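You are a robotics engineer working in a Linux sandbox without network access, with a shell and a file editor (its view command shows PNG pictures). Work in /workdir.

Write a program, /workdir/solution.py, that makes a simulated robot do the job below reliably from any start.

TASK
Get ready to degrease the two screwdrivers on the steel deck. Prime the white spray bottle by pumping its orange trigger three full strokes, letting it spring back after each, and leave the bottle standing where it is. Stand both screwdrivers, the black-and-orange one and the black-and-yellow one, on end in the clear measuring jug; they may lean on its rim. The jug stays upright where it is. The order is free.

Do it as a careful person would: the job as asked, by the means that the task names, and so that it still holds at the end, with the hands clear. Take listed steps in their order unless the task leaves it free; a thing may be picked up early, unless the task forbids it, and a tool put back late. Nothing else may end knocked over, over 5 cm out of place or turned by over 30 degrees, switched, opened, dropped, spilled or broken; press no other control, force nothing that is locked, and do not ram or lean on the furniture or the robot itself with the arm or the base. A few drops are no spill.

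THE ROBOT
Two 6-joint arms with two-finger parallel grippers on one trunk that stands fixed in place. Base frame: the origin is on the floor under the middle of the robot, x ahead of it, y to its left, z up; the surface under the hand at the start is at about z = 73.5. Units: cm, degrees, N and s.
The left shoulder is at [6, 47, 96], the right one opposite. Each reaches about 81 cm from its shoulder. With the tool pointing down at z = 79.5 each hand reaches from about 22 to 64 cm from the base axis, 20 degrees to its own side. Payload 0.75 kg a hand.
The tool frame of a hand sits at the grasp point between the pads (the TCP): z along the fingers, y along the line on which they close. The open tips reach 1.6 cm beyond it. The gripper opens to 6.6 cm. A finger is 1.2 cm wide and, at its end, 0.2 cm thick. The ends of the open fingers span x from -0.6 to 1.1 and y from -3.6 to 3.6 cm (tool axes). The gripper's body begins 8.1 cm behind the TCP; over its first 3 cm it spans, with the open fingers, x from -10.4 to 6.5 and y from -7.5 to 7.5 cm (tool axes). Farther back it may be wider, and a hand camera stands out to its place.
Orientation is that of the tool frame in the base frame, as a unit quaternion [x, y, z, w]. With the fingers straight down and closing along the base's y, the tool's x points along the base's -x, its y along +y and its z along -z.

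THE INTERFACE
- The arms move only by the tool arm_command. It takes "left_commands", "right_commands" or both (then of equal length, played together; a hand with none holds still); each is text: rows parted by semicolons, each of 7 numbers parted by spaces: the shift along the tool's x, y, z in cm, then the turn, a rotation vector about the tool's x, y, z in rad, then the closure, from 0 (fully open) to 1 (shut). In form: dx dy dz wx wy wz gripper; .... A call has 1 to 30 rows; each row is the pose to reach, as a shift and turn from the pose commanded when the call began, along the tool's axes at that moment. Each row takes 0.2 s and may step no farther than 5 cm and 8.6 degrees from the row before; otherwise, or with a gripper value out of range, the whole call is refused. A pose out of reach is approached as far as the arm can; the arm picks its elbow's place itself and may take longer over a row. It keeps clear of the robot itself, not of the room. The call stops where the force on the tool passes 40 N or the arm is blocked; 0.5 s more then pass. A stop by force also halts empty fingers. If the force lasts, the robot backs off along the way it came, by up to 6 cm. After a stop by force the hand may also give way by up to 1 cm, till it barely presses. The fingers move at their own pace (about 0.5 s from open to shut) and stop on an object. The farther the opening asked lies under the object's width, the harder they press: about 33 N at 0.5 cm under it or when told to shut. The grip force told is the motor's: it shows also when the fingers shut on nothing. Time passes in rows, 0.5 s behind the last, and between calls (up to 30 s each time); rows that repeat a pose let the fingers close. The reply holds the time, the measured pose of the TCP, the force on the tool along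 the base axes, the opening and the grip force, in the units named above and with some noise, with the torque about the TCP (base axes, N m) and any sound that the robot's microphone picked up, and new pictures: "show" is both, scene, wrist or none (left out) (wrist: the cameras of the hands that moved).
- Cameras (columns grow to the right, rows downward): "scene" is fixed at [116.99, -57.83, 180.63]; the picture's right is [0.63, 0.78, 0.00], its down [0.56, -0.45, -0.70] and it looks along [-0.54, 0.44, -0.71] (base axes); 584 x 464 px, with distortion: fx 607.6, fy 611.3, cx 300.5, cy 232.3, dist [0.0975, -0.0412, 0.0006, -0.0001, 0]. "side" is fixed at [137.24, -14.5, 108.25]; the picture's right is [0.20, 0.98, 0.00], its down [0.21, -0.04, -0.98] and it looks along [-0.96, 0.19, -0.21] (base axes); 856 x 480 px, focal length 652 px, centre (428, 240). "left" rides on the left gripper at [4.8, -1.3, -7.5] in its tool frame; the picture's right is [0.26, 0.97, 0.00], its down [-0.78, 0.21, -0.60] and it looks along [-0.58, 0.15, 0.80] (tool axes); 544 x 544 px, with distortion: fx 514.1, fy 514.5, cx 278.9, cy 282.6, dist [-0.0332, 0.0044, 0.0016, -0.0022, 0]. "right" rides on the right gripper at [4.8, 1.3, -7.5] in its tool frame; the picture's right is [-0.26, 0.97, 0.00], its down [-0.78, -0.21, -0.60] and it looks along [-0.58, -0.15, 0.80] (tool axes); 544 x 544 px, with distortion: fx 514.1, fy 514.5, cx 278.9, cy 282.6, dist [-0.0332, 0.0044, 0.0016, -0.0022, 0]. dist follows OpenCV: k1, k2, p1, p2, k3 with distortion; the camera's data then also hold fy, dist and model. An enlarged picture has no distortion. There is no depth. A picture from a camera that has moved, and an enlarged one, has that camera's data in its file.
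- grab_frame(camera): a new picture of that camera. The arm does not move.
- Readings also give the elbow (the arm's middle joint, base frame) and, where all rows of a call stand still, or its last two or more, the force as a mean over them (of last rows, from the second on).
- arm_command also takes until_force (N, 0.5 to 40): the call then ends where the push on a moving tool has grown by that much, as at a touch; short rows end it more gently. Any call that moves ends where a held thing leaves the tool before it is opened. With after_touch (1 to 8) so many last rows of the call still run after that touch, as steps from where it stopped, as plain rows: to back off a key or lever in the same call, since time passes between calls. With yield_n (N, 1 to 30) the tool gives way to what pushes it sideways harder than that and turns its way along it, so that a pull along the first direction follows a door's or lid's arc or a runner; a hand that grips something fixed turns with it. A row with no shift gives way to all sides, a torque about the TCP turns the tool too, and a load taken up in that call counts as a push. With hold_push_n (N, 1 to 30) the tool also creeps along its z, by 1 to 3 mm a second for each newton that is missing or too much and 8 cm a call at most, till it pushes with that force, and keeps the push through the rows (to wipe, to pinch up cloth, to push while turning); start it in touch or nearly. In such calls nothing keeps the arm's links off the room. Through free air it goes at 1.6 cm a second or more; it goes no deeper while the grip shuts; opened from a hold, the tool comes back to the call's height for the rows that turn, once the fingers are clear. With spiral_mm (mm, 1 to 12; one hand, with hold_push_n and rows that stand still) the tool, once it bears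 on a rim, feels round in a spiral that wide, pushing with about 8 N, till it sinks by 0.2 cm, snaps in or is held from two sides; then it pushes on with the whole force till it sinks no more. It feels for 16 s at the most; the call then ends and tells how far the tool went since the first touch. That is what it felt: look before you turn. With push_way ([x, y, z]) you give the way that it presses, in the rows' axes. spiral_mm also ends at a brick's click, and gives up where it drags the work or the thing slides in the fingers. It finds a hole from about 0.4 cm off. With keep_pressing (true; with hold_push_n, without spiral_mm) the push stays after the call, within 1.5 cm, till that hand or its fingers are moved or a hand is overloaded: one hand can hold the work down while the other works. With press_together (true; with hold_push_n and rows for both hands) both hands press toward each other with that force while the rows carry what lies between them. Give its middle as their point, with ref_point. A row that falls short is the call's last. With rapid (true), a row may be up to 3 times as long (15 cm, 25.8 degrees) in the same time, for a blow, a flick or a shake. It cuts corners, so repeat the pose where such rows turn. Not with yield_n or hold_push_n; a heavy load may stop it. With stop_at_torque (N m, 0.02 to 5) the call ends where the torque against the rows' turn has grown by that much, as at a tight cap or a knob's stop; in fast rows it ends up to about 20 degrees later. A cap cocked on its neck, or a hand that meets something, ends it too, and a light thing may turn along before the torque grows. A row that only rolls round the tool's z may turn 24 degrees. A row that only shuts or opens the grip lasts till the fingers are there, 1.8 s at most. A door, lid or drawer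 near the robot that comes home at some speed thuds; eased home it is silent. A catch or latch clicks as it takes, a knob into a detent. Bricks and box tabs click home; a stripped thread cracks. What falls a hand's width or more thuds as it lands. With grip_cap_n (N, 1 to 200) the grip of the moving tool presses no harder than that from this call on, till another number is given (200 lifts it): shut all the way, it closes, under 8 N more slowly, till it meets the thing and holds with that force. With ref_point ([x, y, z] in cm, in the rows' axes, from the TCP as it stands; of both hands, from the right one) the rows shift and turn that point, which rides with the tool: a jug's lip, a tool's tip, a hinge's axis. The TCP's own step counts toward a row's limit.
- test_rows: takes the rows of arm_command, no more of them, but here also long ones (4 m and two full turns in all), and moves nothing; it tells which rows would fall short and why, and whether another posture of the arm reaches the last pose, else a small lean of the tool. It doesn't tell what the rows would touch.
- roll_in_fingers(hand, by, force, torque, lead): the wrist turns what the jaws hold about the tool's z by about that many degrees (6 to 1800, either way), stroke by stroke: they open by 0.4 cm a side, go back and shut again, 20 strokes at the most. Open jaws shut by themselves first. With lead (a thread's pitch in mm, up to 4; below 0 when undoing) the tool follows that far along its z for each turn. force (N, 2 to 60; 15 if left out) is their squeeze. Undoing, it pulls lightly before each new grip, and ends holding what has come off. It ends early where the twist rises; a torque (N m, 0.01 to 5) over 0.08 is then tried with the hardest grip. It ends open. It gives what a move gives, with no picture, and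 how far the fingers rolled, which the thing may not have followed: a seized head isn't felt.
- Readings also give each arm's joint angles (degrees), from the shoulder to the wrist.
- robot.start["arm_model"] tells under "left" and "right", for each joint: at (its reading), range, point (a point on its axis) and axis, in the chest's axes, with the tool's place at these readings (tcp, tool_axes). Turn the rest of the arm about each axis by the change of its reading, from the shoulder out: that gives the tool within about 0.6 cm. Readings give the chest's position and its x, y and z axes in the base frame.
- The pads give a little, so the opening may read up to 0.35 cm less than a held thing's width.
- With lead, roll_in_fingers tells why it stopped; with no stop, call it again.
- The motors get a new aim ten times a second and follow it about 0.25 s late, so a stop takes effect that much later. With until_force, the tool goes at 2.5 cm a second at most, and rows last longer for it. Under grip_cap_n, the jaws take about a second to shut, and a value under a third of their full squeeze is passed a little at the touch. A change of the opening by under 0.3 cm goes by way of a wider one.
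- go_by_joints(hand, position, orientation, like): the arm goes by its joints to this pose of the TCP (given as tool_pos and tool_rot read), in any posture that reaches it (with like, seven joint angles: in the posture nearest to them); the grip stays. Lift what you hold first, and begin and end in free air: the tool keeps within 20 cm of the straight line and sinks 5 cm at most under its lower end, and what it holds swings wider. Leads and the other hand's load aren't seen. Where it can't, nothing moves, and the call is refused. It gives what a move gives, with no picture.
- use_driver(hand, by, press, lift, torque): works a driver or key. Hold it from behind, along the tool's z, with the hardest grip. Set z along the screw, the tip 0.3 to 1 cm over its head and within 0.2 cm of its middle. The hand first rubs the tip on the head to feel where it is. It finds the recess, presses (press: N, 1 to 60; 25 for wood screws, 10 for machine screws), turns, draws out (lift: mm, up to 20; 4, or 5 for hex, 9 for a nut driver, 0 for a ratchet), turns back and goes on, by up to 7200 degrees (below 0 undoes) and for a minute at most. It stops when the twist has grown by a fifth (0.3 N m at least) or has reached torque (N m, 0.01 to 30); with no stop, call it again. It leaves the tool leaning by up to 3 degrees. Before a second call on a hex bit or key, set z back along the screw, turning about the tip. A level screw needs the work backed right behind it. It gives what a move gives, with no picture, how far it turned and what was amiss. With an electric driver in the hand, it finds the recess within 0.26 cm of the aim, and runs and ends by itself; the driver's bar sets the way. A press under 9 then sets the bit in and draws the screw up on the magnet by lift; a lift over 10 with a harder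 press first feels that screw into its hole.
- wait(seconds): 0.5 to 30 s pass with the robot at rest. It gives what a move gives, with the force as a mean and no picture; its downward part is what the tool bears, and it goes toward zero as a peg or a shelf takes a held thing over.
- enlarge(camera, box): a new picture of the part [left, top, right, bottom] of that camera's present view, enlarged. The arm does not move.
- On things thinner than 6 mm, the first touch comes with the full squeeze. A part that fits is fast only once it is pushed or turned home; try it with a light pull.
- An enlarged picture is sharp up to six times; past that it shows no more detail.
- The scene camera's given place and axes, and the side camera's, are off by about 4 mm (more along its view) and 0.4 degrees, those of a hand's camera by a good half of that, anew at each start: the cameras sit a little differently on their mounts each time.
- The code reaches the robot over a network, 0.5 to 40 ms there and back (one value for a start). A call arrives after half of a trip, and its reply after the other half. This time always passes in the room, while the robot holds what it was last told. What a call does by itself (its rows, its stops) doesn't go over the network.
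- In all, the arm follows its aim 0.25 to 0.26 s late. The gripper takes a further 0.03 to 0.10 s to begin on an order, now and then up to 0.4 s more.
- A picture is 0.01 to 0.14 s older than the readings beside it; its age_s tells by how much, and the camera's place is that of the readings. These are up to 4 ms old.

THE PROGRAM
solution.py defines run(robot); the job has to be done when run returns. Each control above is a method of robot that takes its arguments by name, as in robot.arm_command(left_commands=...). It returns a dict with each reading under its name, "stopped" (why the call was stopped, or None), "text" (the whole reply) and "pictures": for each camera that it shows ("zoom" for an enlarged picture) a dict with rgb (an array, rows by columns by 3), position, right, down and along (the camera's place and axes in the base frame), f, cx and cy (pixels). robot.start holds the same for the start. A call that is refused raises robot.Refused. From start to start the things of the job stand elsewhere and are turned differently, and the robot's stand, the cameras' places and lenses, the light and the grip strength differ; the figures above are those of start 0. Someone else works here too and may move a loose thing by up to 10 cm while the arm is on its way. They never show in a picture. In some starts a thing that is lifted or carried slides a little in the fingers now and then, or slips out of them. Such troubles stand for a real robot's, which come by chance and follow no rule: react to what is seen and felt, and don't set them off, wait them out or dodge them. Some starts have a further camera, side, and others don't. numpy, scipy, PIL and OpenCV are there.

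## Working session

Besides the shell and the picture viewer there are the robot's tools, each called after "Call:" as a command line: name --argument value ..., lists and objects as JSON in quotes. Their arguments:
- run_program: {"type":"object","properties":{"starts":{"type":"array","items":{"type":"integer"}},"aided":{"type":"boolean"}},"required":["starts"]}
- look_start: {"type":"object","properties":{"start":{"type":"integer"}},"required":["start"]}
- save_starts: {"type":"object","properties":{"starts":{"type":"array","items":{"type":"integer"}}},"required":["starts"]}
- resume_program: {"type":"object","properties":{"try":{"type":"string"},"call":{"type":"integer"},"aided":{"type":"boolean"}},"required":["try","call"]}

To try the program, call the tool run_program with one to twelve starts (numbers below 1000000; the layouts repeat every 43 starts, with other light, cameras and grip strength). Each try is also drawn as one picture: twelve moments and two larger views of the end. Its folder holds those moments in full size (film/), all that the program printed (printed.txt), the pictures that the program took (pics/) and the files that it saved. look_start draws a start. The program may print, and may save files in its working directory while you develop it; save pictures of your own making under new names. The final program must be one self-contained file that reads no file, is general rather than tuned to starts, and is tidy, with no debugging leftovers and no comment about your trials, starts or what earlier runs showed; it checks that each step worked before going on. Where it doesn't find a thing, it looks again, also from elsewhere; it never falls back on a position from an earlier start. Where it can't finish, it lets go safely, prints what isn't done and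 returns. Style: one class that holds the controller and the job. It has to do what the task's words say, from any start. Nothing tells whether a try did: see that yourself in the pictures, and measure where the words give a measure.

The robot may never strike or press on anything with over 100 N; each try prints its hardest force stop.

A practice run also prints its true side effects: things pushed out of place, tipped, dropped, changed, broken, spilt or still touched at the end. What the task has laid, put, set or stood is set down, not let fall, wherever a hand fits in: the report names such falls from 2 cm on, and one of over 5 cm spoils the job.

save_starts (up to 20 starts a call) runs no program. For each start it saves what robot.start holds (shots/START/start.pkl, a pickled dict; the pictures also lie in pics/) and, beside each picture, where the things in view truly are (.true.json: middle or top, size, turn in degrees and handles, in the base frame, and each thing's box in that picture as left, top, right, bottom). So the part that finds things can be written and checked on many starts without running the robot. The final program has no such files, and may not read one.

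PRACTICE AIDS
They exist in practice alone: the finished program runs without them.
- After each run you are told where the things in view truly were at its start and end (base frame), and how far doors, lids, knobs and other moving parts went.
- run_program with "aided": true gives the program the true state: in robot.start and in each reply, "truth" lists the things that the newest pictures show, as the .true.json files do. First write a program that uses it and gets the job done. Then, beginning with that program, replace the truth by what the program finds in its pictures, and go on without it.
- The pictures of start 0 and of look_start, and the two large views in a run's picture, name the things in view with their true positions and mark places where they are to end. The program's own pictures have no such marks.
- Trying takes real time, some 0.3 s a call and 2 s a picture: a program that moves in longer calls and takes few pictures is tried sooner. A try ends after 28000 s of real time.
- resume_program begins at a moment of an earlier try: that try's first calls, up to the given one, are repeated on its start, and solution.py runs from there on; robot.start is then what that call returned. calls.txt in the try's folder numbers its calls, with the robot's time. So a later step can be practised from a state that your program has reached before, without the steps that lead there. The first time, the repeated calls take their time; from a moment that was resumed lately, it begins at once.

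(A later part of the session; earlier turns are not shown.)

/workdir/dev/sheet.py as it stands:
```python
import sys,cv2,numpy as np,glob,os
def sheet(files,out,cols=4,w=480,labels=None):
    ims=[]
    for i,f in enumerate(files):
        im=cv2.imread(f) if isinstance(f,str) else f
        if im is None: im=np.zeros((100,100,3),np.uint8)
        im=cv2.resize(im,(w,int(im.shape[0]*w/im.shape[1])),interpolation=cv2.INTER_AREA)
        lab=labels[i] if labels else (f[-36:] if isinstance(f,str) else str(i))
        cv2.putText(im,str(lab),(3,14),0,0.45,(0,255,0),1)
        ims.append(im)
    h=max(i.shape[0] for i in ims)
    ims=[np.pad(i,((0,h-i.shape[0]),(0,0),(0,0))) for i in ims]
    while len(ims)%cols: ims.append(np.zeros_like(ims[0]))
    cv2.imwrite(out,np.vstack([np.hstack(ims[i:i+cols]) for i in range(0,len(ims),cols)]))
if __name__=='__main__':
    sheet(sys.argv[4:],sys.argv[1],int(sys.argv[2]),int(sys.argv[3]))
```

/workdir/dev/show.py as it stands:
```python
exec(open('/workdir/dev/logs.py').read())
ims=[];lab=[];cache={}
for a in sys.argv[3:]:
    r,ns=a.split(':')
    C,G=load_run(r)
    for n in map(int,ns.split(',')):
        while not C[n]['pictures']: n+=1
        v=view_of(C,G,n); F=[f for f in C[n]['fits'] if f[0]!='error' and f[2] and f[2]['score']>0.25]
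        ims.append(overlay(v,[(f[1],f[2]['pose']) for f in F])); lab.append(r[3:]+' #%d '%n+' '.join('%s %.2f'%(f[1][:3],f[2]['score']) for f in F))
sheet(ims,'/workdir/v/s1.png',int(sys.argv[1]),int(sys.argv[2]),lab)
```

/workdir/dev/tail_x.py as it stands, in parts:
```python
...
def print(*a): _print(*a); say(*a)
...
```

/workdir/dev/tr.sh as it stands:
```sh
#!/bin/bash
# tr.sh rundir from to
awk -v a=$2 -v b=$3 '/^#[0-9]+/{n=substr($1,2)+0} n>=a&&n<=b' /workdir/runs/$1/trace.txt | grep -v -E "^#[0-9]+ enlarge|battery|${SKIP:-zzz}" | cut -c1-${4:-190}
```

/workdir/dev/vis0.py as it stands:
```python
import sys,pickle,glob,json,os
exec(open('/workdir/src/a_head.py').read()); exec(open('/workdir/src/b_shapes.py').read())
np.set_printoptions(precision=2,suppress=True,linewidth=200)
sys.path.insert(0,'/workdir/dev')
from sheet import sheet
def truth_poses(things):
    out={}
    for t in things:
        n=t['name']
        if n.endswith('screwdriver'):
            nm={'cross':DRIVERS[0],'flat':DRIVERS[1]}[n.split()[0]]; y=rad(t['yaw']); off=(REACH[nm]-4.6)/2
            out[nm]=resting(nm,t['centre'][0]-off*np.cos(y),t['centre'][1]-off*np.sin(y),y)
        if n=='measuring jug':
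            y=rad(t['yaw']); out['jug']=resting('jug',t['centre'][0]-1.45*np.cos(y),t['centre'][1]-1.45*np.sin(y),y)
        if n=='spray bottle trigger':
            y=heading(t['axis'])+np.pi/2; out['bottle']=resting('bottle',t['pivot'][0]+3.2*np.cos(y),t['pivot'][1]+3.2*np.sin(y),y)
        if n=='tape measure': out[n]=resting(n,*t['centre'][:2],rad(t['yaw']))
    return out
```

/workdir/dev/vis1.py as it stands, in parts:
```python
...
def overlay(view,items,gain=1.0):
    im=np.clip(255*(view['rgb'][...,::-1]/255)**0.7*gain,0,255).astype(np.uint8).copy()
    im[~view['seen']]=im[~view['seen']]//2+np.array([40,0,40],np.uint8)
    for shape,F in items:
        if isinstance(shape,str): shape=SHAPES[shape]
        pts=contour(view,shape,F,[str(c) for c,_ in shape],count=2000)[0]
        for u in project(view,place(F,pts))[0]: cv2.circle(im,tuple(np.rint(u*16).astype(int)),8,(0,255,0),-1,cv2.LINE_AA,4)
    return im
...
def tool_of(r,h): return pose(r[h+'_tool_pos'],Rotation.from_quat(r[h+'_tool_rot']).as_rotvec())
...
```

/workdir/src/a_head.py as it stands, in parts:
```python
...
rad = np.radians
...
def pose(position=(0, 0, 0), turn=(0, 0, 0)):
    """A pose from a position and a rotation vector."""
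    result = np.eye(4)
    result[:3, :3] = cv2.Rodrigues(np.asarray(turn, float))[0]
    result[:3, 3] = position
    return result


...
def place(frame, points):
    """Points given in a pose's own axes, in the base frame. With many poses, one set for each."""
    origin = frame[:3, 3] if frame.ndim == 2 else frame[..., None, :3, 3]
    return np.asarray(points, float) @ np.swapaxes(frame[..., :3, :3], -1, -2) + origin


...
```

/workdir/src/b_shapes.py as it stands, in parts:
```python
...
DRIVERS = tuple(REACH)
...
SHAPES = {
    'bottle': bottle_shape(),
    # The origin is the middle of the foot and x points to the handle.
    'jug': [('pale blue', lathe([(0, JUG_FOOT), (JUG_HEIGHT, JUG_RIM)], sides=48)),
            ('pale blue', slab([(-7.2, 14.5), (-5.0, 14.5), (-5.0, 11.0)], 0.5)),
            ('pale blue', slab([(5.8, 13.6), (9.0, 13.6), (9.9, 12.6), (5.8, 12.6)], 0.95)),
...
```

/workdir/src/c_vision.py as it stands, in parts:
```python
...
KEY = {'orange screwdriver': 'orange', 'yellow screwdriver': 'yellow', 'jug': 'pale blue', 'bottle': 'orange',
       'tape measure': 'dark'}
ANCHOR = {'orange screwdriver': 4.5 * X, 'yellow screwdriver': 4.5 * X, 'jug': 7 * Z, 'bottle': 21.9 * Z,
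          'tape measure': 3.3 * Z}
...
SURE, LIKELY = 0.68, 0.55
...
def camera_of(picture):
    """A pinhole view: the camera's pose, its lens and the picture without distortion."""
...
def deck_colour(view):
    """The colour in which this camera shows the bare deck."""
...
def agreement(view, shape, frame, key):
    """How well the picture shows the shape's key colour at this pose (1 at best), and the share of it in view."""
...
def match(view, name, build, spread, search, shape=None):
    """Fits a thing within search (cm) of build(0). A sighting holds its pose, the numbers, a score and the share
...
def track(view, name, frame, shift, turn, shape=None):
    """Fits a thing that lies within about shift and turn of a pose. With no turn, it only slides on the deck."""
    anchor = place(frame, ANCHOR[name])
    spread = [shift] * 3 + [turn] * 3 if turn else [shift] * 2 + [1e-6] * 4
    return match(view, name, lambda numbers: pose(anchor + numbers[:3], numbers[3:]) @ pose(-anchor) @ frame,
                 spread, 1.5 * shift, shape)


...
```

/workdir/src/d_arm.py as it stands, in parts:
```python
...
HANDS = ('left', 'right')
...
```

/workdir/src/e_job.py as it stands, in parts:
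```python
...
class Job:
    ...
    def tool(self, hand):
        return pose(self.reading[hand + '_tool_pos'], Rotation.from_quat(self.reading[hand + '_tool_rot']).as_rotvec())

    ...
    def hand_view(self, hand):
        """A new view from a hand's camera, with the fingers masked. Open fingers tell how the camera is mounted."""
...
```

```bash
cd /workdir && SKIP='sight |match ' dev/tr.sh 017_start62 72 125 200 | grep -v "^#[0-9]* grab_frame scene"
```

```text
#72 t81 r 3 [ 61.15 -24.08  80.26] miss [0.13 0.05 0.31] o 6.59 0.1 F [-18.5, -6.8, 2.5]
#73 grab_frame right
    track orange screwdriver score 0.77 shown 0.50 [ 61.85 -23.68  74.76] yaw -164 [0.1  0.34 0.06] [ 0.08 -1.32 -0.21]
#74 t84 r 10 [ 63.3  -23.27  75.7 ] miss [-0.05 -0.04  0.1 ] o 6.59 0.0 F [-21.0, -8.6, 6.0]
#76 STOP stopped in row 14 (right hand): the held thing left the tool; the commanded pose is now the measured one
#76 t89 r 13 [ 63.56 -23.35  84.06] miss [ 0.08 -0.03  0.37] o 0.0 21.1 F [-0.2, -0.6, 0.9]
Trouble: the right arm was stopped: stopped in row 14 (right hand): the held thing left the tool; the commanded pose is now the measured one.
  (at #76 in stand)
STEP recover ['left']
STEP recover ['right']
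STEP check_grip ['right']
Trouble: the orange screwdriver is not in the fingers.
  (at #76 in check_grip)
#78 t95 r 19 [ 26.78 -47.46 105.93] miss [-0.22 -0.46 -0.07] o 2.18 0.0 F [12.4, 1.0, 4.0]
STEP stand ['orange screwdriver']
      truth cross screwdriver [59.2, -27.5, 74.8] -164.0 79 [72.2, 77.3] [[64.6, -26.0, 75.1]]
#85 pick orange right m 29.7 way -1 tilt -15 roll 0 g -1.6 o 6.6
#87 t108 r 30 [ 66.33 -26.09  88.84] miss [ 0.17 -0.21  0.49] o 6.57 0.1 F [-25.7, -10.0, -0.1]
#93 grab_frame right
#94 t112 r 9 [ 66.07 -25.56  79.85] miss [0.57 0.07 0.7 ] o 6.57 0.1 F [6.0, 1.2, 4.2]
#95 t113 r 3 [ 65.58 -25.53  79.41] miss [0.08 0.1  0.26] o 6.57 0.1 F [-10.3, -2.5, 0.3]
#96 grab_frame right
    track orange screwdriver score 0.77 shown 1.00 [ 64.13 -25.86  73.96] yaw -169 [ 0.15 -0.1   0.59] [-0.24  1.85  0.44]
#97 t116 r 10 [ 65.72 -25.53  75.08] miss [-0.06  0.03  0.63] o 6.57 0.1 F [-30.9, -10.7, 9.4]
#98 t118 r 3 [ 65.93 -25.45  75.05] miss [0.15 0.11 0.6 ] o 6.57 0.1 F [-18.4, -5.2, 11.4]
#99 t119 r 3 [ 65.93 -25.47  75.02] miss [0.15 0.09 0.57] o 6.57 0.1 F [17.9, 8.9, 13.0]
#100 t120 r 3 [ 65.9  -25.48  75.02] miss [0.12 0.08 0.57] o 6.57 0.1 F [20.8, 9.2, 12.9]
#102 t125 r 13 [ 66.28 -26.87  83.68] miss [-0.08  0.3   0.7 ] o 2.84 25.9 F [1.5, 0.3, -8.5]
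#103 grab_frame right
      truth cross screwdriver [59.0, -27.4, 83.5] -176.0 80 [80.8, 86.1] [[64.6, -26.9, 83.9]]
    load [-2.15  0.    0.61] change [0. 0. 0.] [0. 0. 0.]
      truth cross screwdriver [59.0, -27.4, 83.5] -176.0 80 [80.9, 86.2] [[64.7, -26.9, 83.9]]
      truth cross screwdriver [59.0, -27.4, 83.6] -176.0 80 [80.9, 86.2] [[64.7, -26.9, 84.0]]
      truth cross screwdriver [59.1, -27.4, 83.6] -176.0 80 [80.9, 86.3] [[64.7, -26.9, 84.0]]
#110 t138 r 33 [ 46.4   -3.76 109.44] miss [-0.59 -0.15  0.66] o 2.65 25.8 F [9.9, 12.6, -6.7]
#111 grab_frame right
      truth cross screwdriver [47.1, -5.6, 101.6] -53.0 77 [91.3, 112.0] [[46.3, -4.5, 107.1]]
    load [-2.1  -0.4  -0.01] change [ 0.11 -0.4   0.61] [-0.39  7.08 -2.38]
#111 slid [ 0.1 -0.4  0.6] [-0.  7. -2.]
      truth cross screwdriver [47.1, -5.7, 101.6] -53.0 77 [91.3, 112.0] [[46.2, -4.5, 107.1]]
#117 grab_frame right
    load [-2.1  -0.41 -0.02] change [ 0.01 -0.01  0.01] [ 0.46 -0.13  0.09]
    sight_rim jug score 0.84 shown 1.00 [49.32 -6.08 73.5 ] yaw -0 [-2.99 -0.05  0.  ] [-0. -0. -0.]
    seek orange screwdriver score 0.63 shown 1.00 [ 46.25  -4.63 107.34] yaw -57 [ 0.07 -0.02  0.02] [-1.08  0.43 -0.37]
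    error [ 0.69  1.67 -0.01] handle-jug [-3.06  1.41 33.84]
#119 t142 r 4 [ 48.31  -2.38 108.19] miss [-0.01  0.04 -0.76] o 2.65 26.0 F [-9.5, -11.8, -1.5]
#120 t143 r 3 [ 48.18  -2.58 109.61] miss [-0.14 -0.16  0.66] o 2.65 25.7 F [2.2, 4.7, -10.1]
#121 t144 r 3 [ 48.43  -2.39 108.88] miss [ 0.11  0.03 -0.07] o 2.65 26.0 F [-5.6, -6.6, 3.1]
#122 grab_frame right
      truth cross screwdriver [48.5, -4.8, 101.2] -76.0 74 [90.9, 111.5] [[48.1, -3.2, 106.6]]
    load [-2.11 -0.39  0.04] change [ 0.    0.02 -0.06] [ 0.52 -0.42  0.07]
      truth cross screwdriver [48.5, -4.8, 101.2] -76.0 74 [90.9, 111.5] [[48.1, -3.3, 106.6]]
    sight_rim jug score 0.84 shown 1.00 [49.31 -6.08 73.5 ] yaw -0 [-0.01 -0.04  0.  ] [-0. -0. -0.]
    seek orange screwdriver score 0.64 shown 1.00 [ 47.96  -3.33 106.68] yaw -85 [ 0.28  0.11 -0.04] [ 0.42 -0.6   0.03]
    error [0.56 1.31 0.03] handle-jug [-1.36  2.71 33.18]
#124 t148 r 10 [48.42 -2.75 97.2 ] miss [-0.04 -0.34 -0.3 ] o 2.65 26.4 F [-1.0, 0.4, 6.5]
#125 grab_frame right
      truth cross screwdriver [48.5, -5.4, 89.5] -78.0 73 [79.2, 99.8] [[48.1, -3.8, 94.9]]
    load [-1.81 -0.31 -0.2 ] change [-0.27  0.08  0.28] [-0.1   3.17 -0.68]
```

```bash
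cd /workdir && cat > dev/t_roll.py <<'E'
exec(open('/workdir/dev/logs.py').read())
# collect close hand views of lying drivers (track calls) and of held ones with the truth's roll
out=[]
for d in sorted(glob.glob('/workdir/runs/01[2-9]_*')+glob.glob('/workdir/runs/0[2-9]*')):
    r=d.split('/')[-1]
    try: L=pickle.load(open(d+'/log.pkl','rb'))
    except Exception: continue
    truth={}; last=None; st={}; start=None
    for e in L:
        if e[0]=='call':
            st={**st,**e[3]}; last=e
            if start is None: start=e[3]
            for t in e[3].get('truth') or []: truth[t['name']]=t
        elif e[0]=='track' and e[1] in DRIVERS and e[2]['score']>0.55 and last[1]=='grab_frame':
            t=truth.get('cross screwdriver' if e[1][0]=='o' else 'flat screwdriver')
            hand=last[2]['camera']
            out.append(dict(run=r,n=last[4],name=e[1],hand=hand,pic=last[3]['pictures'][hand],st={k:v for k,v in st.items() if k.startswith(hand)},eye=e[3],seen=e[2],truth=t,startpic=start['pictures'][hand]))
pickle.dump(out,open('/workdir/dev/lying.pkl','wb'))
print(len(out)); 
for o in out:
    if o['truth']['tilt']>5: print(o['run'],o['n'],o['name'][:3],o['truth']['tilt'],o['truth']['handles'],o['seen']['pose'][:3,3],'%.2f'%o['seen']['score'])
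E
python dev/t_roll.py; sed -n 1,40p dev/vis1.py
```

```text
141
012_start1 81 ora 22 [[53.0, -41.3, 75.0]] [ 52.89 -41.48  75.18] 0.88
012_start4 89 ora 22 [[54.1, -33.6, 75.0]] [ 54.11 -33.45  75.21] 0.77
012_start5 86 ora 22 [[52.5, -23.2, 75.0]] [ 52.51 -22.77  75.42] 0.81
012_start9 259 yel 22 [[39.2, 29.1, 75.0]] [38.84 29.25 74.9 ] 0.84
014_start12 145 yel 22 [[42.6, -25.8, 75.0]] [ 42.18 -26.09  75.08] 0.88
014_start17 183 ora 22 [[59.6, -23.5, 75.0]] [ 59.36 -23.48  74.55] 0.84
014_start21 89 ora 173 [[48.9, -46.1, 75.0]] [ 48.92 -45.39  74.92] 0.87
014_start24 274 yel 22 [[39.7, 29.2, 75.0]] [38.64 28.44 74.41] 0.79
014_start24 357 yel 22 [[40.3, 29.5, 75.0]] [39.22 28.86 74.46] 0.82
014_start24 391 yel 22 [[40.5, 29.3, 75.0]] [39.48 28.69 74.41] 0.84
014_start9 99 ora 22 [[51.4, -28.1, 75.0]] [ 51.34 -29.38  74.98] 0.76
014_start9 121 ora 173 [[50.1, -31.7, 75.0]] [ 49.86 -32.58  74.82] 0.84
014_start9 219 yel 157 [[45.6, 1.9, 75.0]] [45.55  1.51 74.87] 0.83
014_start9 256 yel 173 [[48.0, 2.0, 75.0]] [48.15  1.67 75.1 ] 0.86
015_start19 100 ora 172 [[69.2, -29.7, 75.0]] [ 69.1  -29.46  74.44] 0.83
015_start19 144 ora 173 [[57.4, -48.3, 75.0]] [ 57.17 -48.51  75.08] 0.86
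015_start2 201 yel 173 [[34.1, -3.4, 75.0]] [34.17 -3.25 75.03] 0.88
015_start28 90 ora 22 [[51.6, -32.8, 75.0]] [ 51.57 -33.2   75.14] 0.82
016_start60 150 yel 101 [[50.9, -35.3, 75.1]] [ 51.04 -35.38  75.4 ] 0.75
016_start60 189 yel 101 [[38.9, -47.9, 75.1]] [ 38.58 -47.68  74.76] 0.73
017_start46 93 ora 22 [[66.3, -25.4, 75.0]] [ 66.29 -25.71  74.7 ] 0.87
017_start46 115 ora 65 [[65.8, -23.6, 75.2]] [ 65.83 -23.64  75.01] 0.90
017_start46 159 ora 65 [[39.3, -47.6, 75.2]] [ 39.24 -47.22  75.29] 0.87
017_start46 244 yel 22 [[52.0, -0.6, 75.0]] [52.05 -0.84 75.13] 0.83
017_start61 142 ora 22 [[56.2, -39.0, 75.0]] [ 56.17 -39.23  75.01] 0.87
017_start62 96 ora 79 [[64.6, -26.0, 75.1]] [ 64.13 -25.86  73.96] 0.77
017_start66 92 ora 101 [[43.5, -30.5, 75.1]] [ 44.22 -30.58  74.11] 0.77
exec(open('/workdir/dev/vis0.py').read()); exec(open('/workdir/src/c_vision.py').read())
def overlay(view,items,gain=1.0):
    im=np.clip(255*(view['rgb'][...,::-1]/255)**0.7*gain,0,255).astype(np.uint8).copy()
    im[~view['seen']]=im[~view['seen']]//2+np.array([40,0,40],np.uint8)
    for shape,F in items:
        if isinstance(shape,str): shape=SHAPES[shape]
        pts=contour(view,shape,F,[str(c) for c,_ in shape],count=2000)[0]
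        for u in project(view,place(F,pts))[0]: cv2.circle(im,tuple(np.rint(u*16).astype(int)),8,(0,255,0),-1,cv2.LINE_AA,4)
    return im
def load_start(s):
    d=pickle.load(open(f'/workdir/shots/{s}/start.pkl','rb'))
    return d,truth_poses(sum([json.load(open(f))['things'] for f in glob.glob(f'/workdir/shots/{s}/pics/*.true.json')],[]))
def tool_of(r,h): return pose(r[h+'_tool_pos'],Rotation.from_quat(r[h+'_tool_rot']).as_rotvec())
def hand_view(r,h,grey,mount=None):
    v=classify(camera_of(r['pictures'][h]),grey); tool=tool_of(r,h); sh=finger_shape(r[h+'_opening'])
    if mount is None:
        x,share=fit(v,sh,lambda n:tool@pose(n),[.25]*3,('dark',),30); v['mount']=x; v['mshare']=share
    else: x=mount
    v['pose']=shifted(v['pose'],-tool[:3,:3]@x); v['pivot']=tool[:3,3]; v['tool']=tool
    v['seen']=v['seen']&(cv2.dilate((draw(v,sh,tool)[0]>=0).astype(np.uint8),np.ones((7,7)))==0)
    return v
```

```bash
cd /workdir && cat > dev/t_roll2.py <<'E'
exec(open('/workdir/dev/logs.py').read())
D=pickle.load(open('/workdir/dev/lying.pkl','rb'))
def dec(p): return dict(p,rgb=cv2.imdecode(np.frombuffer(p['png'],np.uint8),1)[...,::-1])
res=[]
for o in D:
    h=o['hand']; grey=deck_colour(camera_of(dec(o['startpic'])))
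    c=dict(o['st'],pictures={h:dec(o['pic'])}); tool=tool_of(c,h)
    mount=-tool[:3,:3].T@(o['eye'][:3,3]-np.array(o['pic']['position']))
    v=hand_view(c,h,grey,mount); F=o['seen']['pose']; name=o['name']; eye=v['pose'][:3,3]
    line=[]
    for g in (1.04,1.0,0.96,0.92,0.88):
        shape=[(col,p*(1,g,1) if k<3 else p) for k,(col,p) in enumerate(SHAPES[name])]
        s=track(v,name,F,0.8,rad(2),shape); s=track(v,name,s['pose'],0.8,rad(2),shape)
        line.append((s['score'],s['pose'][2,3]-F[2,3]))
    A=place(F,ANCHOR[name])
    def build(n): return pose(A+n[:3],n[3:6])@pose(-A)@F@np.diag([1,1+n[6],1,1])
    s=match(v,name,build,[0.8]*3+[rad(2)]*3+[0.06],1.2)
    res.append((o['truth']['tilt'],s['numbers'][6],s['pose'][2,3]-F[2,3]))
    if o['truth']['tilt']>5 or len(res)%5==0: print(o['run'][-11:],o['n'],name[:3],'%3d'%o['truth']['tilt'],'sh %.2f'%o['seen']['shown'],' '.join('%.2f/%+.2f'%l for l in line),'| girth %+.3f dz %+.2f sc %.2f'%(s['numbers'][6],s['pose'][2,3]-F[2,3],s['score']))
R=np.array(res); m=R[:,0]<5; print('flat: girth',R[m,1].mean(),R[m,1].std(),'dz',R[m,2].mean(),R[m,2].std(),R[m,2].min(),R[m,2].max())
E
time python dev/t_roll2.py
```

```text
012_start1 81 ora  22 sh 1.00 0.84/-0.47 0.87/-0.01 0.83/+0.27 0.74/+0.29 0.72/+0.23 | girth -0.011 dz +0.06 sc 0.88
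012_start11 70 ora   0 sh 1.00 0.79/-0.49 0.85/+0.02 0.85/+0.33 0.78/+0.69 0.70/+0.42 | girth -0.015 dz +0.13 sc 0.86
012_start14 139 yel   0 sh 1.00 0.82/-0.07 0.90/+0.00 0.88/+0.27 0.77/+0.64 0.68/+0.63 | girth -0.012 dz +0.06 sc 0.90
012_start3 215 yel   0 sh 1.00 0.80/-0.04 0.91/-0.01 0.89/+0.23 0.80/+0.58 0.70/+0.11 | girth -0.020 dz +0.09 sc 0.91
012_start4 89 ora  22 sh 1.00 0.84/-0.34 0.78/-0.02 0.73/+0.51 0.65/-0.15 0.64/-0.24 | girth +0.035 dz -0.31 sc 0.85
012_start5 86 ora  22 sh 0.50 0.72/+0.05 0.86/-0.02 0.86/+0.42 0.84/+0.92 0.77/+1.42 | girth -0.014 dz +0.12 sc 0.85
012_start5 141 yel   0 sh 1.00 0.81/-0.01 0.90/-0.00 0.89/+0.27 0.79/+0.64 0.73/+0.33 | girth -0.014 dz +0.08 sc 0.90
012_start9 78 ora   0 sh 1.00 0.75/-0.40 0.77/-0.01 0.75/+0.31 0.72/+0.64 0.68/+0.98 | girth -0.019 dz +0.15 sc 0.76
012_start9 259 yel  22 sh 1.00 0.77/-0.08 0.84/+0.00 0.86/+0.18 0.77/+0.54 0.73/+0.22 | girth -0.026 dz +0.10 sc 0.85
014_start12 145 yel  22 sh 1.00 0.81/-0.34 0.89/+0.02 0.86/+0.24 0.77/+0.57 0.74/+0.21 | girth -0.016 dz +0.10 sc 0.90
014_start17 121 yel   0 sh 1.00 0.79/-0.06 0.90/+0.00 0.89/+0.23 0.81/+0.66 0.72/+0.30 | girth -0.021 dz +0.10 sc 0.91
014_start17 183 ora  22 sh 1.00 0.81/-0.23 0.85/+0.01 0.80/+0.30 0.67/+0.11 0.66/+0.10 | girth -0.005 dz +0.06 sc 0.84
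014_start20 83 ora   0 sh 1.00 0.78/-0.44 0.82/-0.00 0.80/+0.30 0.70/+0.70 0.67/+1.28 | girth -0.009 dz +0.07 sc 0.81
014_start21 89 ora 173 sh 1.00 0.81/-0.29 0.87/-0.01 0.85/+0.31 0.77/+0.63 0.69/+1.02 | girth -0.004 dz +0.01 sc 0.86
014_start22 128 yel   0 sh 1.00 0.87/-0.36 0.87/+0.02 0.83/+0.47 0.71/+0.47 0.67/+0.16 | girth +0.011 dz -0.12 sc 0.88
014_start24 274 yel  22 sh 1.00 0.80/-0.28 0.79/+0.00 0.77/+0.18 0.74/+0.42 0.72/+0.63 | girth +0.006 dz -0.05 sc 0.79
014_start24 357 yel  22 sh 1.00 0.78/-0.28 0.82/+0.01 0.81/+0.18 0.78/+0.44 0.72/+0.66 | girth -0.012 dz +0.05 sc 0.82
014_start24 391 yel  22 sh 1.00 0.82/-0.13 0.84/+0.01 0.82/+0.22 0.76/+0.47 0.72/+0.69 | girth -0.009 dz +0.06 sc 0.85
014_start25 143 yel   0 sh 1.00 0.81/-0.02 0.90/+0.01 0.89/+0.27 0.81/+0.73 0.73/+0.42 | girth -0.014 dz +0.09 sc 0.91
014_start9 99 ora  22 sh 1.00 0.75/-0.28 0.76/-0.01 0.72/+0.29 0.68/+0.70 0.63/+1.04 | girth +0.015 dz -0.10 sc 0.75
014_start9 121 ora 173 sh 1.00 0.78/-0.09 0.84/+0.01 0.82/+0.34 0.76/+0.66 0.70/+1.05 | girth -0.011 dz +0.07 sc 0.84
014_start9 219 yel 157 sh 1.00 0.69/-0.01 0.82/-0.03 0.83/+0.21 0.77/+0.69 0.65/+0.14 | girth -0.029 dz +0.14 sc 0.84
014_start9 256 yel 173 sh 1.00 0.80/-0.34 0.86/+0.01 0.84/+0.34 0.74/+0.12 0.71/+0.07 | girth -0.013 dz +0.07 sc 0.86
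015_start0 118 yel   0 sh 1.00 0.79/-0.11 0.89/+0.01 0.89/+0.26 0.80/+0.65 0.72/+0.36 | girth -0.022 dz +0.12 sc 0.89
015_start17 152 yel   0 sh 1.00 0.78/-0.07 0.88/+0.01 0.88/+0.23 0.81/+0.65 0.71/+0.29 | girth -0.020 dz +0.10 sc 0.90
015_start19 100 ora 172 sh 1.00 0.73/-0.46 0.83/-0.00 0.80/+0.26 0.69/+0.67 0.55/+1.25 | girth -0.010 dz +0.02 sc 0.83
015_start19 144 ora 173 sh 1.00 0.82/-0.43 0.87/+0.01 0.86/+0.30 0.79/+0.67 0.71/+1.06 | girth -0.014 dz +0.09 sc 0.87
015_start2 108 ora   0 sh 1.00 0.80/-0.10 0.86/+0.00 0.85/+0.32 0.80/+0.70 0.72/+0.33 | girth -0.023 dz +0.19 sc 0.88
015_start2 201 yel 173 sh 1.00 0.79/+0.04 0.86/-0.01 0.90/+0.29 0.82/+0.69 0.72/+0.17 | girth -0.026 dz +0.19 sc 0.91
015_start26 124 yel   0 sh 1.00 0.80/-0.02 0.87/-0.00 0.86/+0.24 0.77/+0.72 0.74/+0.31 | girth -0.017 dz +0.08 sc 0.90
015_start28 90 ora  22 sh 1.00 0.84/-0.45 0.81/-0.02 0.78/+0.45 0.67/+0.20 0.64/-0.02 | girth +0.041 dz -0.45 sc 0.84
015_start28 144 yel   0 sh 1.00 0.76/-0.58 0.84/+0.00 0.83/+0.26 0.78/+0.67 0.69/+1.07 | girth -0.015 dz +0.08 sc 0.84
015_start9 77 ora   0 sh 1.00 0.80/-0.50 0.85/+0.01 0.82/+0.34 0.75/+0.71 0.70/+1.10 | girth -0.012 dz +0.08 sc 0.84
016_start2 129 yel   0 sh 1.00 0.80/-0.02 0.89/+0.00 0.87/+0.37 0.78/+0.88 0.70/+0.00 | girth -0.010 dz +0.07 sc 0.89
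016_start31 67 ora   0 sh 1.00 0.82/-0.33 0.88/-0.01 0.85/+0.32 0.77/+0.75 0.67/+1.32 | girth -0.007 dz +0.02 sc 0.88
016_start44 124 yel   0 sh 1.00 0.79/-0.12 0.87/-0.00 0.90/+0.22 0.81/+0.52 0.74/+0.94 | girth -0.023 dz +0.09 sc 0.91
016_start60 77 ora   0 sh 1.00 0.85/-0.37 0.83/+0.01 0.77/+0.54 0.69/-0.09 0.66/-0.01 | girth +0.020 dz -0.16 sc 0.84
016_start60 150 yel 101 sh 0.58 0.72/-0.12 0.75/-0.03 0.78/+0.06 0.88/+0.06 0.87/+0.43 | girth -0.026 dz +0.13 sc 0.77
016_start60 189 yel 101 sh 1.00 0.68/+0.12 0.75/+0.10 0.78/+0.09 0.81/+0.40 0.78/+0.69 | girth -0.052 dz +0.18 sc 0.80
016_start73 73 ora   0 sh 1.00 0.80/-0.25 0.84/+0.00 0.79/+0.33 0.70/+0.13 0.66/+0.09 | girth -0.009 dz +0.06 sc 0.85
017_start46 93 ora  22 sh 1.00 0.82/-0.25 0.86/+0.01 0.81/+0.33 0.68/+0.11 0.66/+0.01 | girth -0.001 dz +0.01 sc 0.85
017_start46 115 ora  65 sh 0.50 0.89/-0.58 0.91/-0.01 0.91/+0.55 0.88/+1.13 0.85/+1.68 | girth +0.006 dz -0.10 sc 0.90
017_start46 159 ora  65 sh 1.00 0.83/-0.31 0.86/-0.00 0.86/+0.21 0.75/+0.19 0.71/+0.26 | girth -0.012 dz +0.07 sc 0.88
017_start46 244 yel  22 sh 1.00 0.80/-0.26 0.82/-0.02 0.77/+0.45 0.66/-0.05 0.64/-0.06 | girth +0.003 dz -0.05 sc 0.84
017_start50 144 yel   0 sh 1.00 0.78/-0.07 0.88/-0.00 0.91/+0.24 0.81/+0.55 0.72/+0.33 | girth -0.023 dz +0.11 sc 0.91
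017_start54 81 ora   0 sh 1.00 0.81/-0.46 0.86/+0.00 0.85/+0.31 0.78/+0.64 0.69/+0.41 | girth -0.014 dz +0.10 sc 0.87
017_start57 139 yel   0 sh 1.00 0.84/-0.20 0.88/+0.00 0.86/+0.28 0.80/+0.61 0.72/+0.68 | girth -0.005 dz +0.04 sc 0.88
017_start61 142 ora  22 sh 1.00 0.85/-0.39 0.89/+0.01 0.82/+0.29 0.75/+0.67 0.67/+0.33 | girth -0.003 dz +0.03 sc 0.89
017_start62 96 ora  79 sh 1.00 0.68/-0.51 0.75/-0.04 0.81/+0.54 0.82/+0.93 0.75/+1.48 | girth -0.046 dz +0.62 sc 0.82
017_start66 92 ora 101 sh 1.00 0.75/-0.46 0.77/+0.00 0.81/+0.64 0.83/+1.13 0.79/+1.50 | girth -0.032 dz +0.56 sc 0.80
flat: girth -0.011299442158646972 0.011919308738480116 dz 0.0671756915026291 0.07778370465529155 -0.21715626316003522 0.22688251599541331
real	1m28.903s
user	1m24.802s
sys	0m1.354s
```

```bash
cd /workdir && for a in "012_start14 66 75" "012_start9 77 88" "015_start30 197 208" "016_start2 72 79"; do SKIP='sight |zzz' dev/tr.sh $a 170 | grep -v "grab_frame scene" | awk '!/truth/ || !s[$3 $8]++' | head -14; echo; done; python dev/show.py 3 500 012_start14:69 012_start9:81,86 015_start30:200,207 017_start62:103,111 016_start60:153 016_start2:77
```

```text
#66 t79 r 8 [ 45.63 -29.19  80.87] miss [0.2  0.22 0.56] o 6.61 0.1 F [-12.1, -5.4, 4.7]
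#67 grab_frame right
    track orange screwdriver score 0.82 shown 1.00 [ 49.52 -31.02  74.54] yaw -11 [0.73 0.04 0.64] [-0.35 -0.1  -0.32]
#68 t82 r 10 [ 47.41 -30.48  76.23] miss [-0.22 -0.07  0.07] o 6.61 0.0 F [-3.4, 0.1, 4.9]
#70 t86 r 12 [ 47.46 -30.53  84.26] miss [ 0.03 -0.04  0.04] o 2.4 22.0 F [-0.4, -0.3, -10.0]
#71 grab_frame right
      truth cross screwdriver [56.1, -31.0, 83.2] -6.0 1 [81.6, 84.9] [[50.5, -30.4, 83.2]]
    match orange screwdriver score 0.77 shown 1.00 [ 49.9  -31.18  82.87] yaw -11 [-0.39  0.02 -0.22] [ 0.74 -0.47 -0.17]
    load [-2.32  0.    1.71] change [0.33 0.06 0.32] [-0.76 -0.47  0.05]

#77 t98 r 8 [ 46.3  -27.97  81.04] miss [0.1  0.28 0.64] o 6.6 0.1 F [-11.6, -6.5, 4.1]
#78 grab_frame right
    track orange screwdriver score 0.77 shown 1.00 [ 51.47 -29.07  74.86] yaw -3 [0.01 0.46 0.19] [-0.1   0.07  0.03]
#79 t101 r 10 [ 49.1  -28.53  76.77] miss [0.04 0.15 0.31] o 6.6 0.0 F [-12.4, -5.6, 6.5]
#81 t105 r 12 [ 49.26 -28.47  85.  ] miss [0.04 0.07 0.22] o 3.12 23.0 F [-1.8, -0.3, -10.6]
#82 grab_frame right
      truth cross screwdriver [57.1, -27.9, 81.7] 0.0 13 [77.9, 85.5] [[51.5, -27.9, 82.9]]
    match orange screwdriver score 0.47 shown 1.00 [ 51.34 -28.88  82.91] yaw -4 [-0.46 -0.03 -0.17] [-0.66 13.51 -1.26]
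    match orange screwdriver score 0.06 shown 0.68 [ 50.25 -28.84  83.83] yaw 3 [ 0.5  -0.12 -0.26] [ 0.43  1.38 -0.63]
    match orange screwdriver score 0.29 shown 1.00 [ 52.65 -28.73  84.41] yaw 3 [-0.63 -0.09 -0.1 ] [ 0.28  7.11 -1.6 ]
    match orange screwdriver score 0.17 shown 1.00 [ 53.77 -28.79  85.1 ] yaw 1 [-0.3  -0.11 -0.16] [0.33 3.29 0.66]
    match orange screwdriver score 0.10 shown 0.78 [ 50.52 -28.92  83.36] yaw 0 [-0.05 -0.11  0.11] [ 0.21  0.95 -0.82]
    match orange screwdriver score 0.19 shown 1.00 [ 52.19 -28.66  83.32] yaw -1 [-0.4   0.17  0.17] [-0.67  7.62 -0.4 ]
    match orange screwdriver score 0.25 shown 1.00 [ 52.82 -29.04  83.08] yaw -2 [ 0.39 -0.08  0.03] [ 0.31 10.27  0.13]

#197 t278 r 10 [ 35.09 -11.54  76.31] miss [ 0.07 -0.07  0.  ] o 6.63 0.1 F [-5.0, -7.1, 5.9]
#199 t283 r 13 [ 34.92 -11.52  84.14] miss [-0.25 -0.01 -0.21] o 3.12 21.7 F [-0.9, 0.5, -8.7]
#200 grab_frame right
      truth cross screwdriver [48.7, -8.4, 83.8] -60.0 80 [73.4, 94.1] [[47.8, -6.7, 89.1]]
      truth flat screwdriver [34.6, -3.1, 79.2] 92.0 26 [73.1, 85.3] [[34.8, -8.5, 81.8]]
    match yellow screwdriver score 0.27 shown 1.00 [34.72 -8.34 83.4 ] yaw 95 [-0.59  0.07 -0.04] [-0.24 -2.28  0.03]
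    match yellow screwdriver score 0.06 shown 1.00 [34.85 -9.93 83.65] yaw 100 [0.07 0.03 0.07] [-0.05 -0.07  0.04]
    match yellow screwdriver score 0.49 shown 1.00 [34.55 -9.22 85.07] yaw 99 [-0.01  0.03 -1.07] [0.03 3.87 0.23]
    match yellow screwdriver score 0.41 shown 1.00 [34.62 -7.23 84.63] yaw 99 [ 0.19 -0.09  0.22] [0.23 2.46 0.41]
    match yellow screwdriver score 0.07 shown 1.00 [ 34.96 -10.17  83.19] yaw 97 [0.18 0.02 0.07] [-0.04  0.3  -0.01]
    match yellow screwdriver score 0.35 shown 1.00 [34.62 -8.48 84.06] yaw 96 [-0.44  0.07 -0.33] [-0.02  2.09  0.12]
    match yellow screwdriver score 0.35 shown 1.00 [34.6  -8.47 84.07] yaw 96 [ 0.89  0.09 -0.99] [-0.16  1.8   0.14]
    match yellow screwdriver score 0.10 shown 1.00 [ 35.05 -10.57  82.78] yaw 94 [0.21 0.02 0.01] [-0.28  4.77 -0.23]
    match yellow screwdriver score 0.27 shown 1.00 [34.72 -8.34 83.4 ] yaw 95 [-0.59  0.07 -0.04] [-0.24 -2.28  0.03]

#72 grab_frame right
    track orange screwdriver score 0.87 shown 1.00 [ 51.01 -31.21  74.87] yaw 150 [-0.14 -0.09  0.17] [ 0.04 -0.1   0.51]
#73 t94 r 10 [ 52.83 -32.13  76.18] miss [0.13 0.04 0.37] o 6.61 0.1 F [3.4, 0.0, 4.9]
#74 t95 r 3 [ 52.79 -32.12  76.  ] miss [0.09 0.05 0.19] o 6.61 0.0 F [-5.3, -2.4, 5.1]
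#76 t99 r 12 [ 52.9  -32.14  84.05] miss [0.11 0.   0.07] o 3.19 25.5 F [-1.8, 0.0, -9.8]
#77 grab_frame right
      truth cross screwdriver [45.8, -29.4, 80.7] 160.0 19 [75.9, 85.5] [[50.8, -31.3, 82.5]]
    match orange screwdriver score 0.54 shown 1.00 [ 51.16 -31.08  83.49] yaw 151 [-0.23 -0.07 -0.66] [ 0.25  3.98 -0.2 ]
    match orange screwdriver score -0.01 shown 1.00 [ 52.14 -31.82  83.43] yaw 152 [ 0.11  0.09 -0.  ] [-0.07  0.12 -0.54]
    match orange screwdriver score 0.42 shown 0.88 [ 51.11 -30.96  84.26] yaw 152 [ 0.12 -0.17 -0.19] [ 0.4  -0.25 -0.52]
    match orange screwdriver score 0.38 shown 0.82 [ 49.89 -30.28  84.34] yaw 152 [ 0.17 -0.19  0.11] [ 0.46  4.01 -0.56]
    match orange screwdriver score -0.00 shown 1.00 [ 52.37 -31.95  83.03] yaw 151 [0.21 0.1  0.15] [-0.16  0.79 -0.38]
    match orange screwdriver score 0.43 shown 1.00 [ 50.9  -30.93  83.47] yaw 152 [-0.21 -0.11 -0.14] [ 0.25  5.18 -1.13]
    match orange screwdriver score 0.41 shown 1.00 [ 50.36 -30.61  83.68] yaw 152 [ 0.63 -0.17 -0.4 ] [ 0.32  5.72 -1.41]
```

View /workdir/v/s1.png

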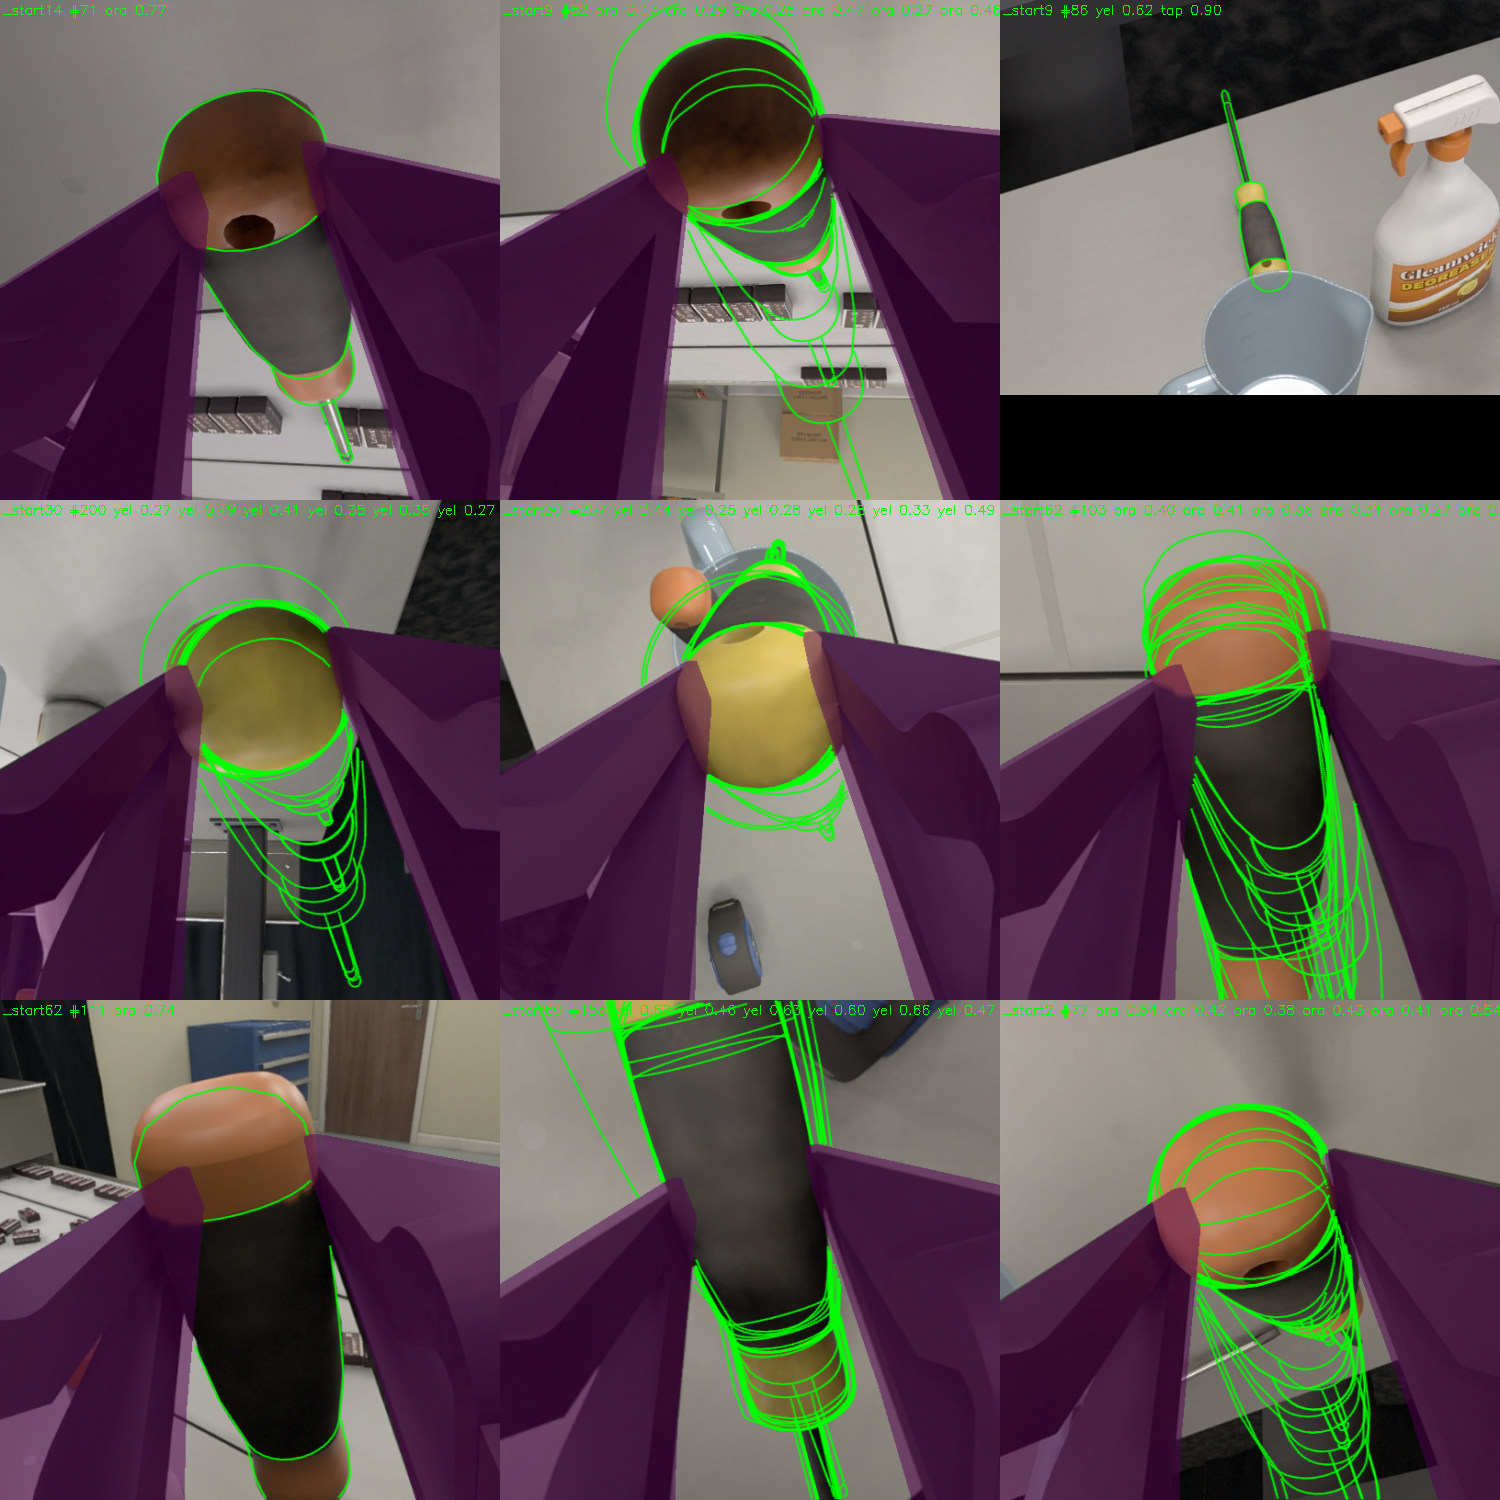

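```bash
cd /workdir && cat > dev/t_close.py <<'E'
exec(open('/workdir/dev/logs.py').read())
held=[]
for d in sorted(glob.glob('/workdir/runs/01[2-9]_*')+glob.glob('/workdir/runs/0[2-9]*')):
    r=d.split('/')[-1]
    try: L=pickle.load(open(d+'/log.pkl','rb'))
    except Exception: continue
    st={}; truth={}; start=None; calls=[e for e in L if e[0]=='call']; seq={}
    for i,e in enumerate(L):
        if e[0]=='call':
            prev=dict(st); st={**st,**e[3]}; last=e
            if start is None: start=e[3]
            for t in e[3].get('truth') or []: truth[t['name']]=t
            for h in HANDS:
                c=e[2].get(h+'_commands')
                if c:
                    rows=c.split(';'); g=float(rows[-1].split()[-1])
                    if len(rows)==3 and g==1 and st[h+'_tool_pos'][2]<80: seq[h]=[e[4]]
                    if h in seq:
                        if g<1:
                            s=seq.pop(h); 
                            if min(s[1:])<2.95: print(r,h,s[0],' '.join('%.2f'%o for o in s[1:9]))
                        else: seq[h].append(st[h+'_opening'])
        elif e[0]=='match' and e[1] in DRIVERS and last[1]=='grab_frame' and last[2]['camera'] in HANDS and L[i-1][0]=='call':
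            hand=last[2]['camera']; t=truth.get('cross screwdriver' if e[1][0]=='o' else 'flat screwdriver')
            fresh=any(x['name']==t['name'] for x in last[3].get('truth') or [])
            fits=[e]; 
            for f in L[i+1:]:
                if f[0]=='match': fits.append(f)
                else: break
            held.append(dict(run=r,n=last[4],name=e[1],hand=hand,pic=last[3]['pictures'][hand],st={k:v for k,v in st.items() if k.startswith(hand)},eye=e[3],first=e[2],seen=max((f[2] for f in fits),key=lambda s:s['score']),truth=t,fresh=fresh,startpic=start['pictures'][hand]))
pickle.dump(held,open('/workdir/dev/held.pkl','wb')); print(len(held))
print([(o['run'],o['n'],round(o['first']['score'],2),round(o['seen']['score'],2)) for o in held if o['first']['score']<SURE])
E
python dev/t_close.py
```

```text
012_start14 right 69 2.40 2.40 2.40 2.40 2.40 2.40 2.40 2.40
012_start9 right 80 3.12 3.12 2.46 2.46 2.46 2.46 2.46 2.46
014_start24 right 77 3.08 3.08 3.07 3.04 3.04 3.04 3.04 3.01
014_start24 left 276 3.10 2.41 2.41 2.41 2.41 2.41 2.41 2.41
014_start24 left 359 3.25 0.02
014_start24 left 393 3.13 3.16 3.10 3.11 3.11 3.11 2.39 2.39
014_start9 right 79 3.13 0.00
014_start9 right 101 3.31 0.00
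014_start9 left 193 3.21 3.21 0.00
014_start9 left 222 3.15 3.15 0.00
015_start16 right 76 3.22 0.00
015_start19 right 73 3.22 3.22 0.01
015_start2 right 183 3.34 0.02
015_start27 right 72 3.09 3.09 3.09 2.99 2.94 2.94 2.94 2.94
015_start28 right 70 3.12 0.02
015_start30 right 198 3.12 3.12 2.41 2.41 2.41 2.41 2.41 2.41
016_start24 right 90 3.01 3.00 2.94 2.94 2.94 2.94 2.94 2.94
016_start60 right 153 2.88 2.88 2.88 2.88 2.88 2.88 2.88
016_start60 right 191 2.87 2.87 2.87 2.87 2.87 2.87 2.87 2.87
017_start46 right 73 3.28 0.02
017_start46 right 95 3.08 0.01
017_start61 right 82 3.11 0.01
017_start61 right 122 3.18 0.00
017_start62 right 75 3.26 0.00
017_start62 right 101 2.85 2.84 2.65 2.65 2.65 2.65 2.65 2.65
017_start66 right 98 3.00 2.62 2.44 2.33 2.33 2.30 2.30 2.30
614
[('012_start15', 83, 0.68, 0.7), ('012_start4', 100, 0.65, 0.67), ('012_start4', 106, 0.67, 0.68), ('012_start4', 109, 0.64, 0.67), ('012_start4', 152, 0.46, 0.46), ('012_start4', 157, 0.45, 0.45), ('012_start4', 160, 0.43, 0.43), ('012_start5', 97, 0.41, 0.41), ('012_start5', 103, 0.41, 0.41), ('012_start5', 106, 0.53, 0.54), ('012_start5', 109, 0.51, 0.51), ('012_start8', 92, 0.56, 0.56), ('012_start9', 82, 0.47, 0.47), ('012_start9', 205, 0.67, 0.68), ('012_start9', 207, 0.66, 0.66), ('014_start17', 193, 0.67, 0.69), ('014_start17', 198, 0.67, 0.7), ('014_start24', 181, 0.67, 0.67), ('014_start24', 186, 0.66, 0.66), ('014_start24', 191, 0.68, 0.68), ('014_start24', 278, 0.51, 0.51), ('014_start24', 395, 0.34, 0.68), ('014_start24', 453, 0.59, 0.59), ('014_start24', 455, 0.6, 0.68), ('014_start24', 504, 0.67, 0.67), ('014_start3', 79, 0.68, 0.68), ('015_start0', 67, 0.67, 0.67), ('015_start0', 74, 0.39, 0.4), ('015_start0', 80, 0.37, 0.39), ('015_start0', 84, 0.37, 0.38), ('015_start0', 87, 0.37, 0.37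), ('015_start19', 75, 0.56, 0.58), ('015_start19', 105, 0.65, 0.68), ('015_start19', 111, 0.68, 0.68), ('015_start26', 72, 0.67, 0.67), ('015_start30', 200, 0.27, 0.69), ('015_start30', 207, 0.44, 0.76), ('016_start2', 77, 0.54, 0.71), ('016_start24', 157, 0.64, 0.66), ('016_start24', 162, 0.64, 0.65), ('016_start30', 91, 0.65, 0.66), ('016_start30', 97, 0.65, 0.65), ('016_start30', 100, 0.67, 0.67), ('016_start48', 74, 0.66, 0.66), ('016_start48', 81, 0.5, 0.51), ('016_start48', 87, 0.5, 0.51), ('016_start48', 90, 0.34, 0.34), ('016_start48', 93, 0.42, 0.42), ('016_start60', 102, 0.65, 0.69), ('016_start60', 155, 0.67, 0.67), ('016_start60', 160, 0.65, 0.65), ('016_start67', 139, 0.65, 0.65), ('016_start67', 144, 0.66, 0.67), ('017_start47', 135, 0.67, 0.67), ('017_start47', 141, 0.15, 0.21), ('017_start47', 146, 0.16, 0.29), ('017_start47', 149, 0.42, 0.44), ('017_start62', 103, 0.4, 0.48), ('017_start62', 122, 0.67, 0.71), ('017_start66', 106, 0.02, 0.2), ('017_start66', 114, -0.0, 0.12), ('017_start66', 120, 0.01, 0.1), ('017_start66', 122, 0.02, 0.1), ('017_start66', 135, 0.0, 0.1), ('017_start66', 141, -0.01, 0.13), ('017_start66', 144, -0.02, 0.09), ('017_start66', 146, -0.01, 0.08)]
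```

```bash
cd /workdir && cat > dev/held_lib.py <<'E'
exec(open('/workdir/dev/logs.py').read())
H=pickle.load(open('/workdir/dev/held.pkl','rb'))
def dec(p): return dict(p,rgb=cv2.imdecode(np.frombuffer(p['png'],np.uint8),1)[...,::-1])
def hv(o):
    h=o['hand']; grey=deck_colour(camera_of(dec(o['startpic'])))
    c=dict(o['st'],pictures={h:dec(o['pic'])}); tool=tool_of(c,h)
    mount=-tool[:3,:3].T@(o['eye'][:3,3]-np.array(o['pic']['position']))
    return hand_view(c,h,grey,mount),tool
def get(r,n): return next(o for o in H if o['run']==r and o['n']==n)
E
cat > dev/t_h1.py <<'E'
exec(open('/workdir/dev/held_lib.py').read())
ims=[];lab=[]
for r,n in [('012_start4',152),('012_start5',97),('012_start5',106),('015_start0',67),('015_start0',74),('016_start48',81),('016_start48',90),('017_start47',135),('017_start47',141),('017_start47',149),('012_start8',92),('014_start24',278)]:
    o=get(r,n); v,tool=hv(o); F=o['first']['pose']
    ims.append(overlay(v,[(o['name'],F)])); lab.append('%s %d %.2f fill %.2f'%(r[4:],n,o['first']['score'],agreement(v,SHAPES[o['name']],F,KEY[o['name']])[0]))
sheet(ims,'/workdir/v/s1.png',4,400,lab)
E
python dev/t_h1.py
```

```text
(no output)
```

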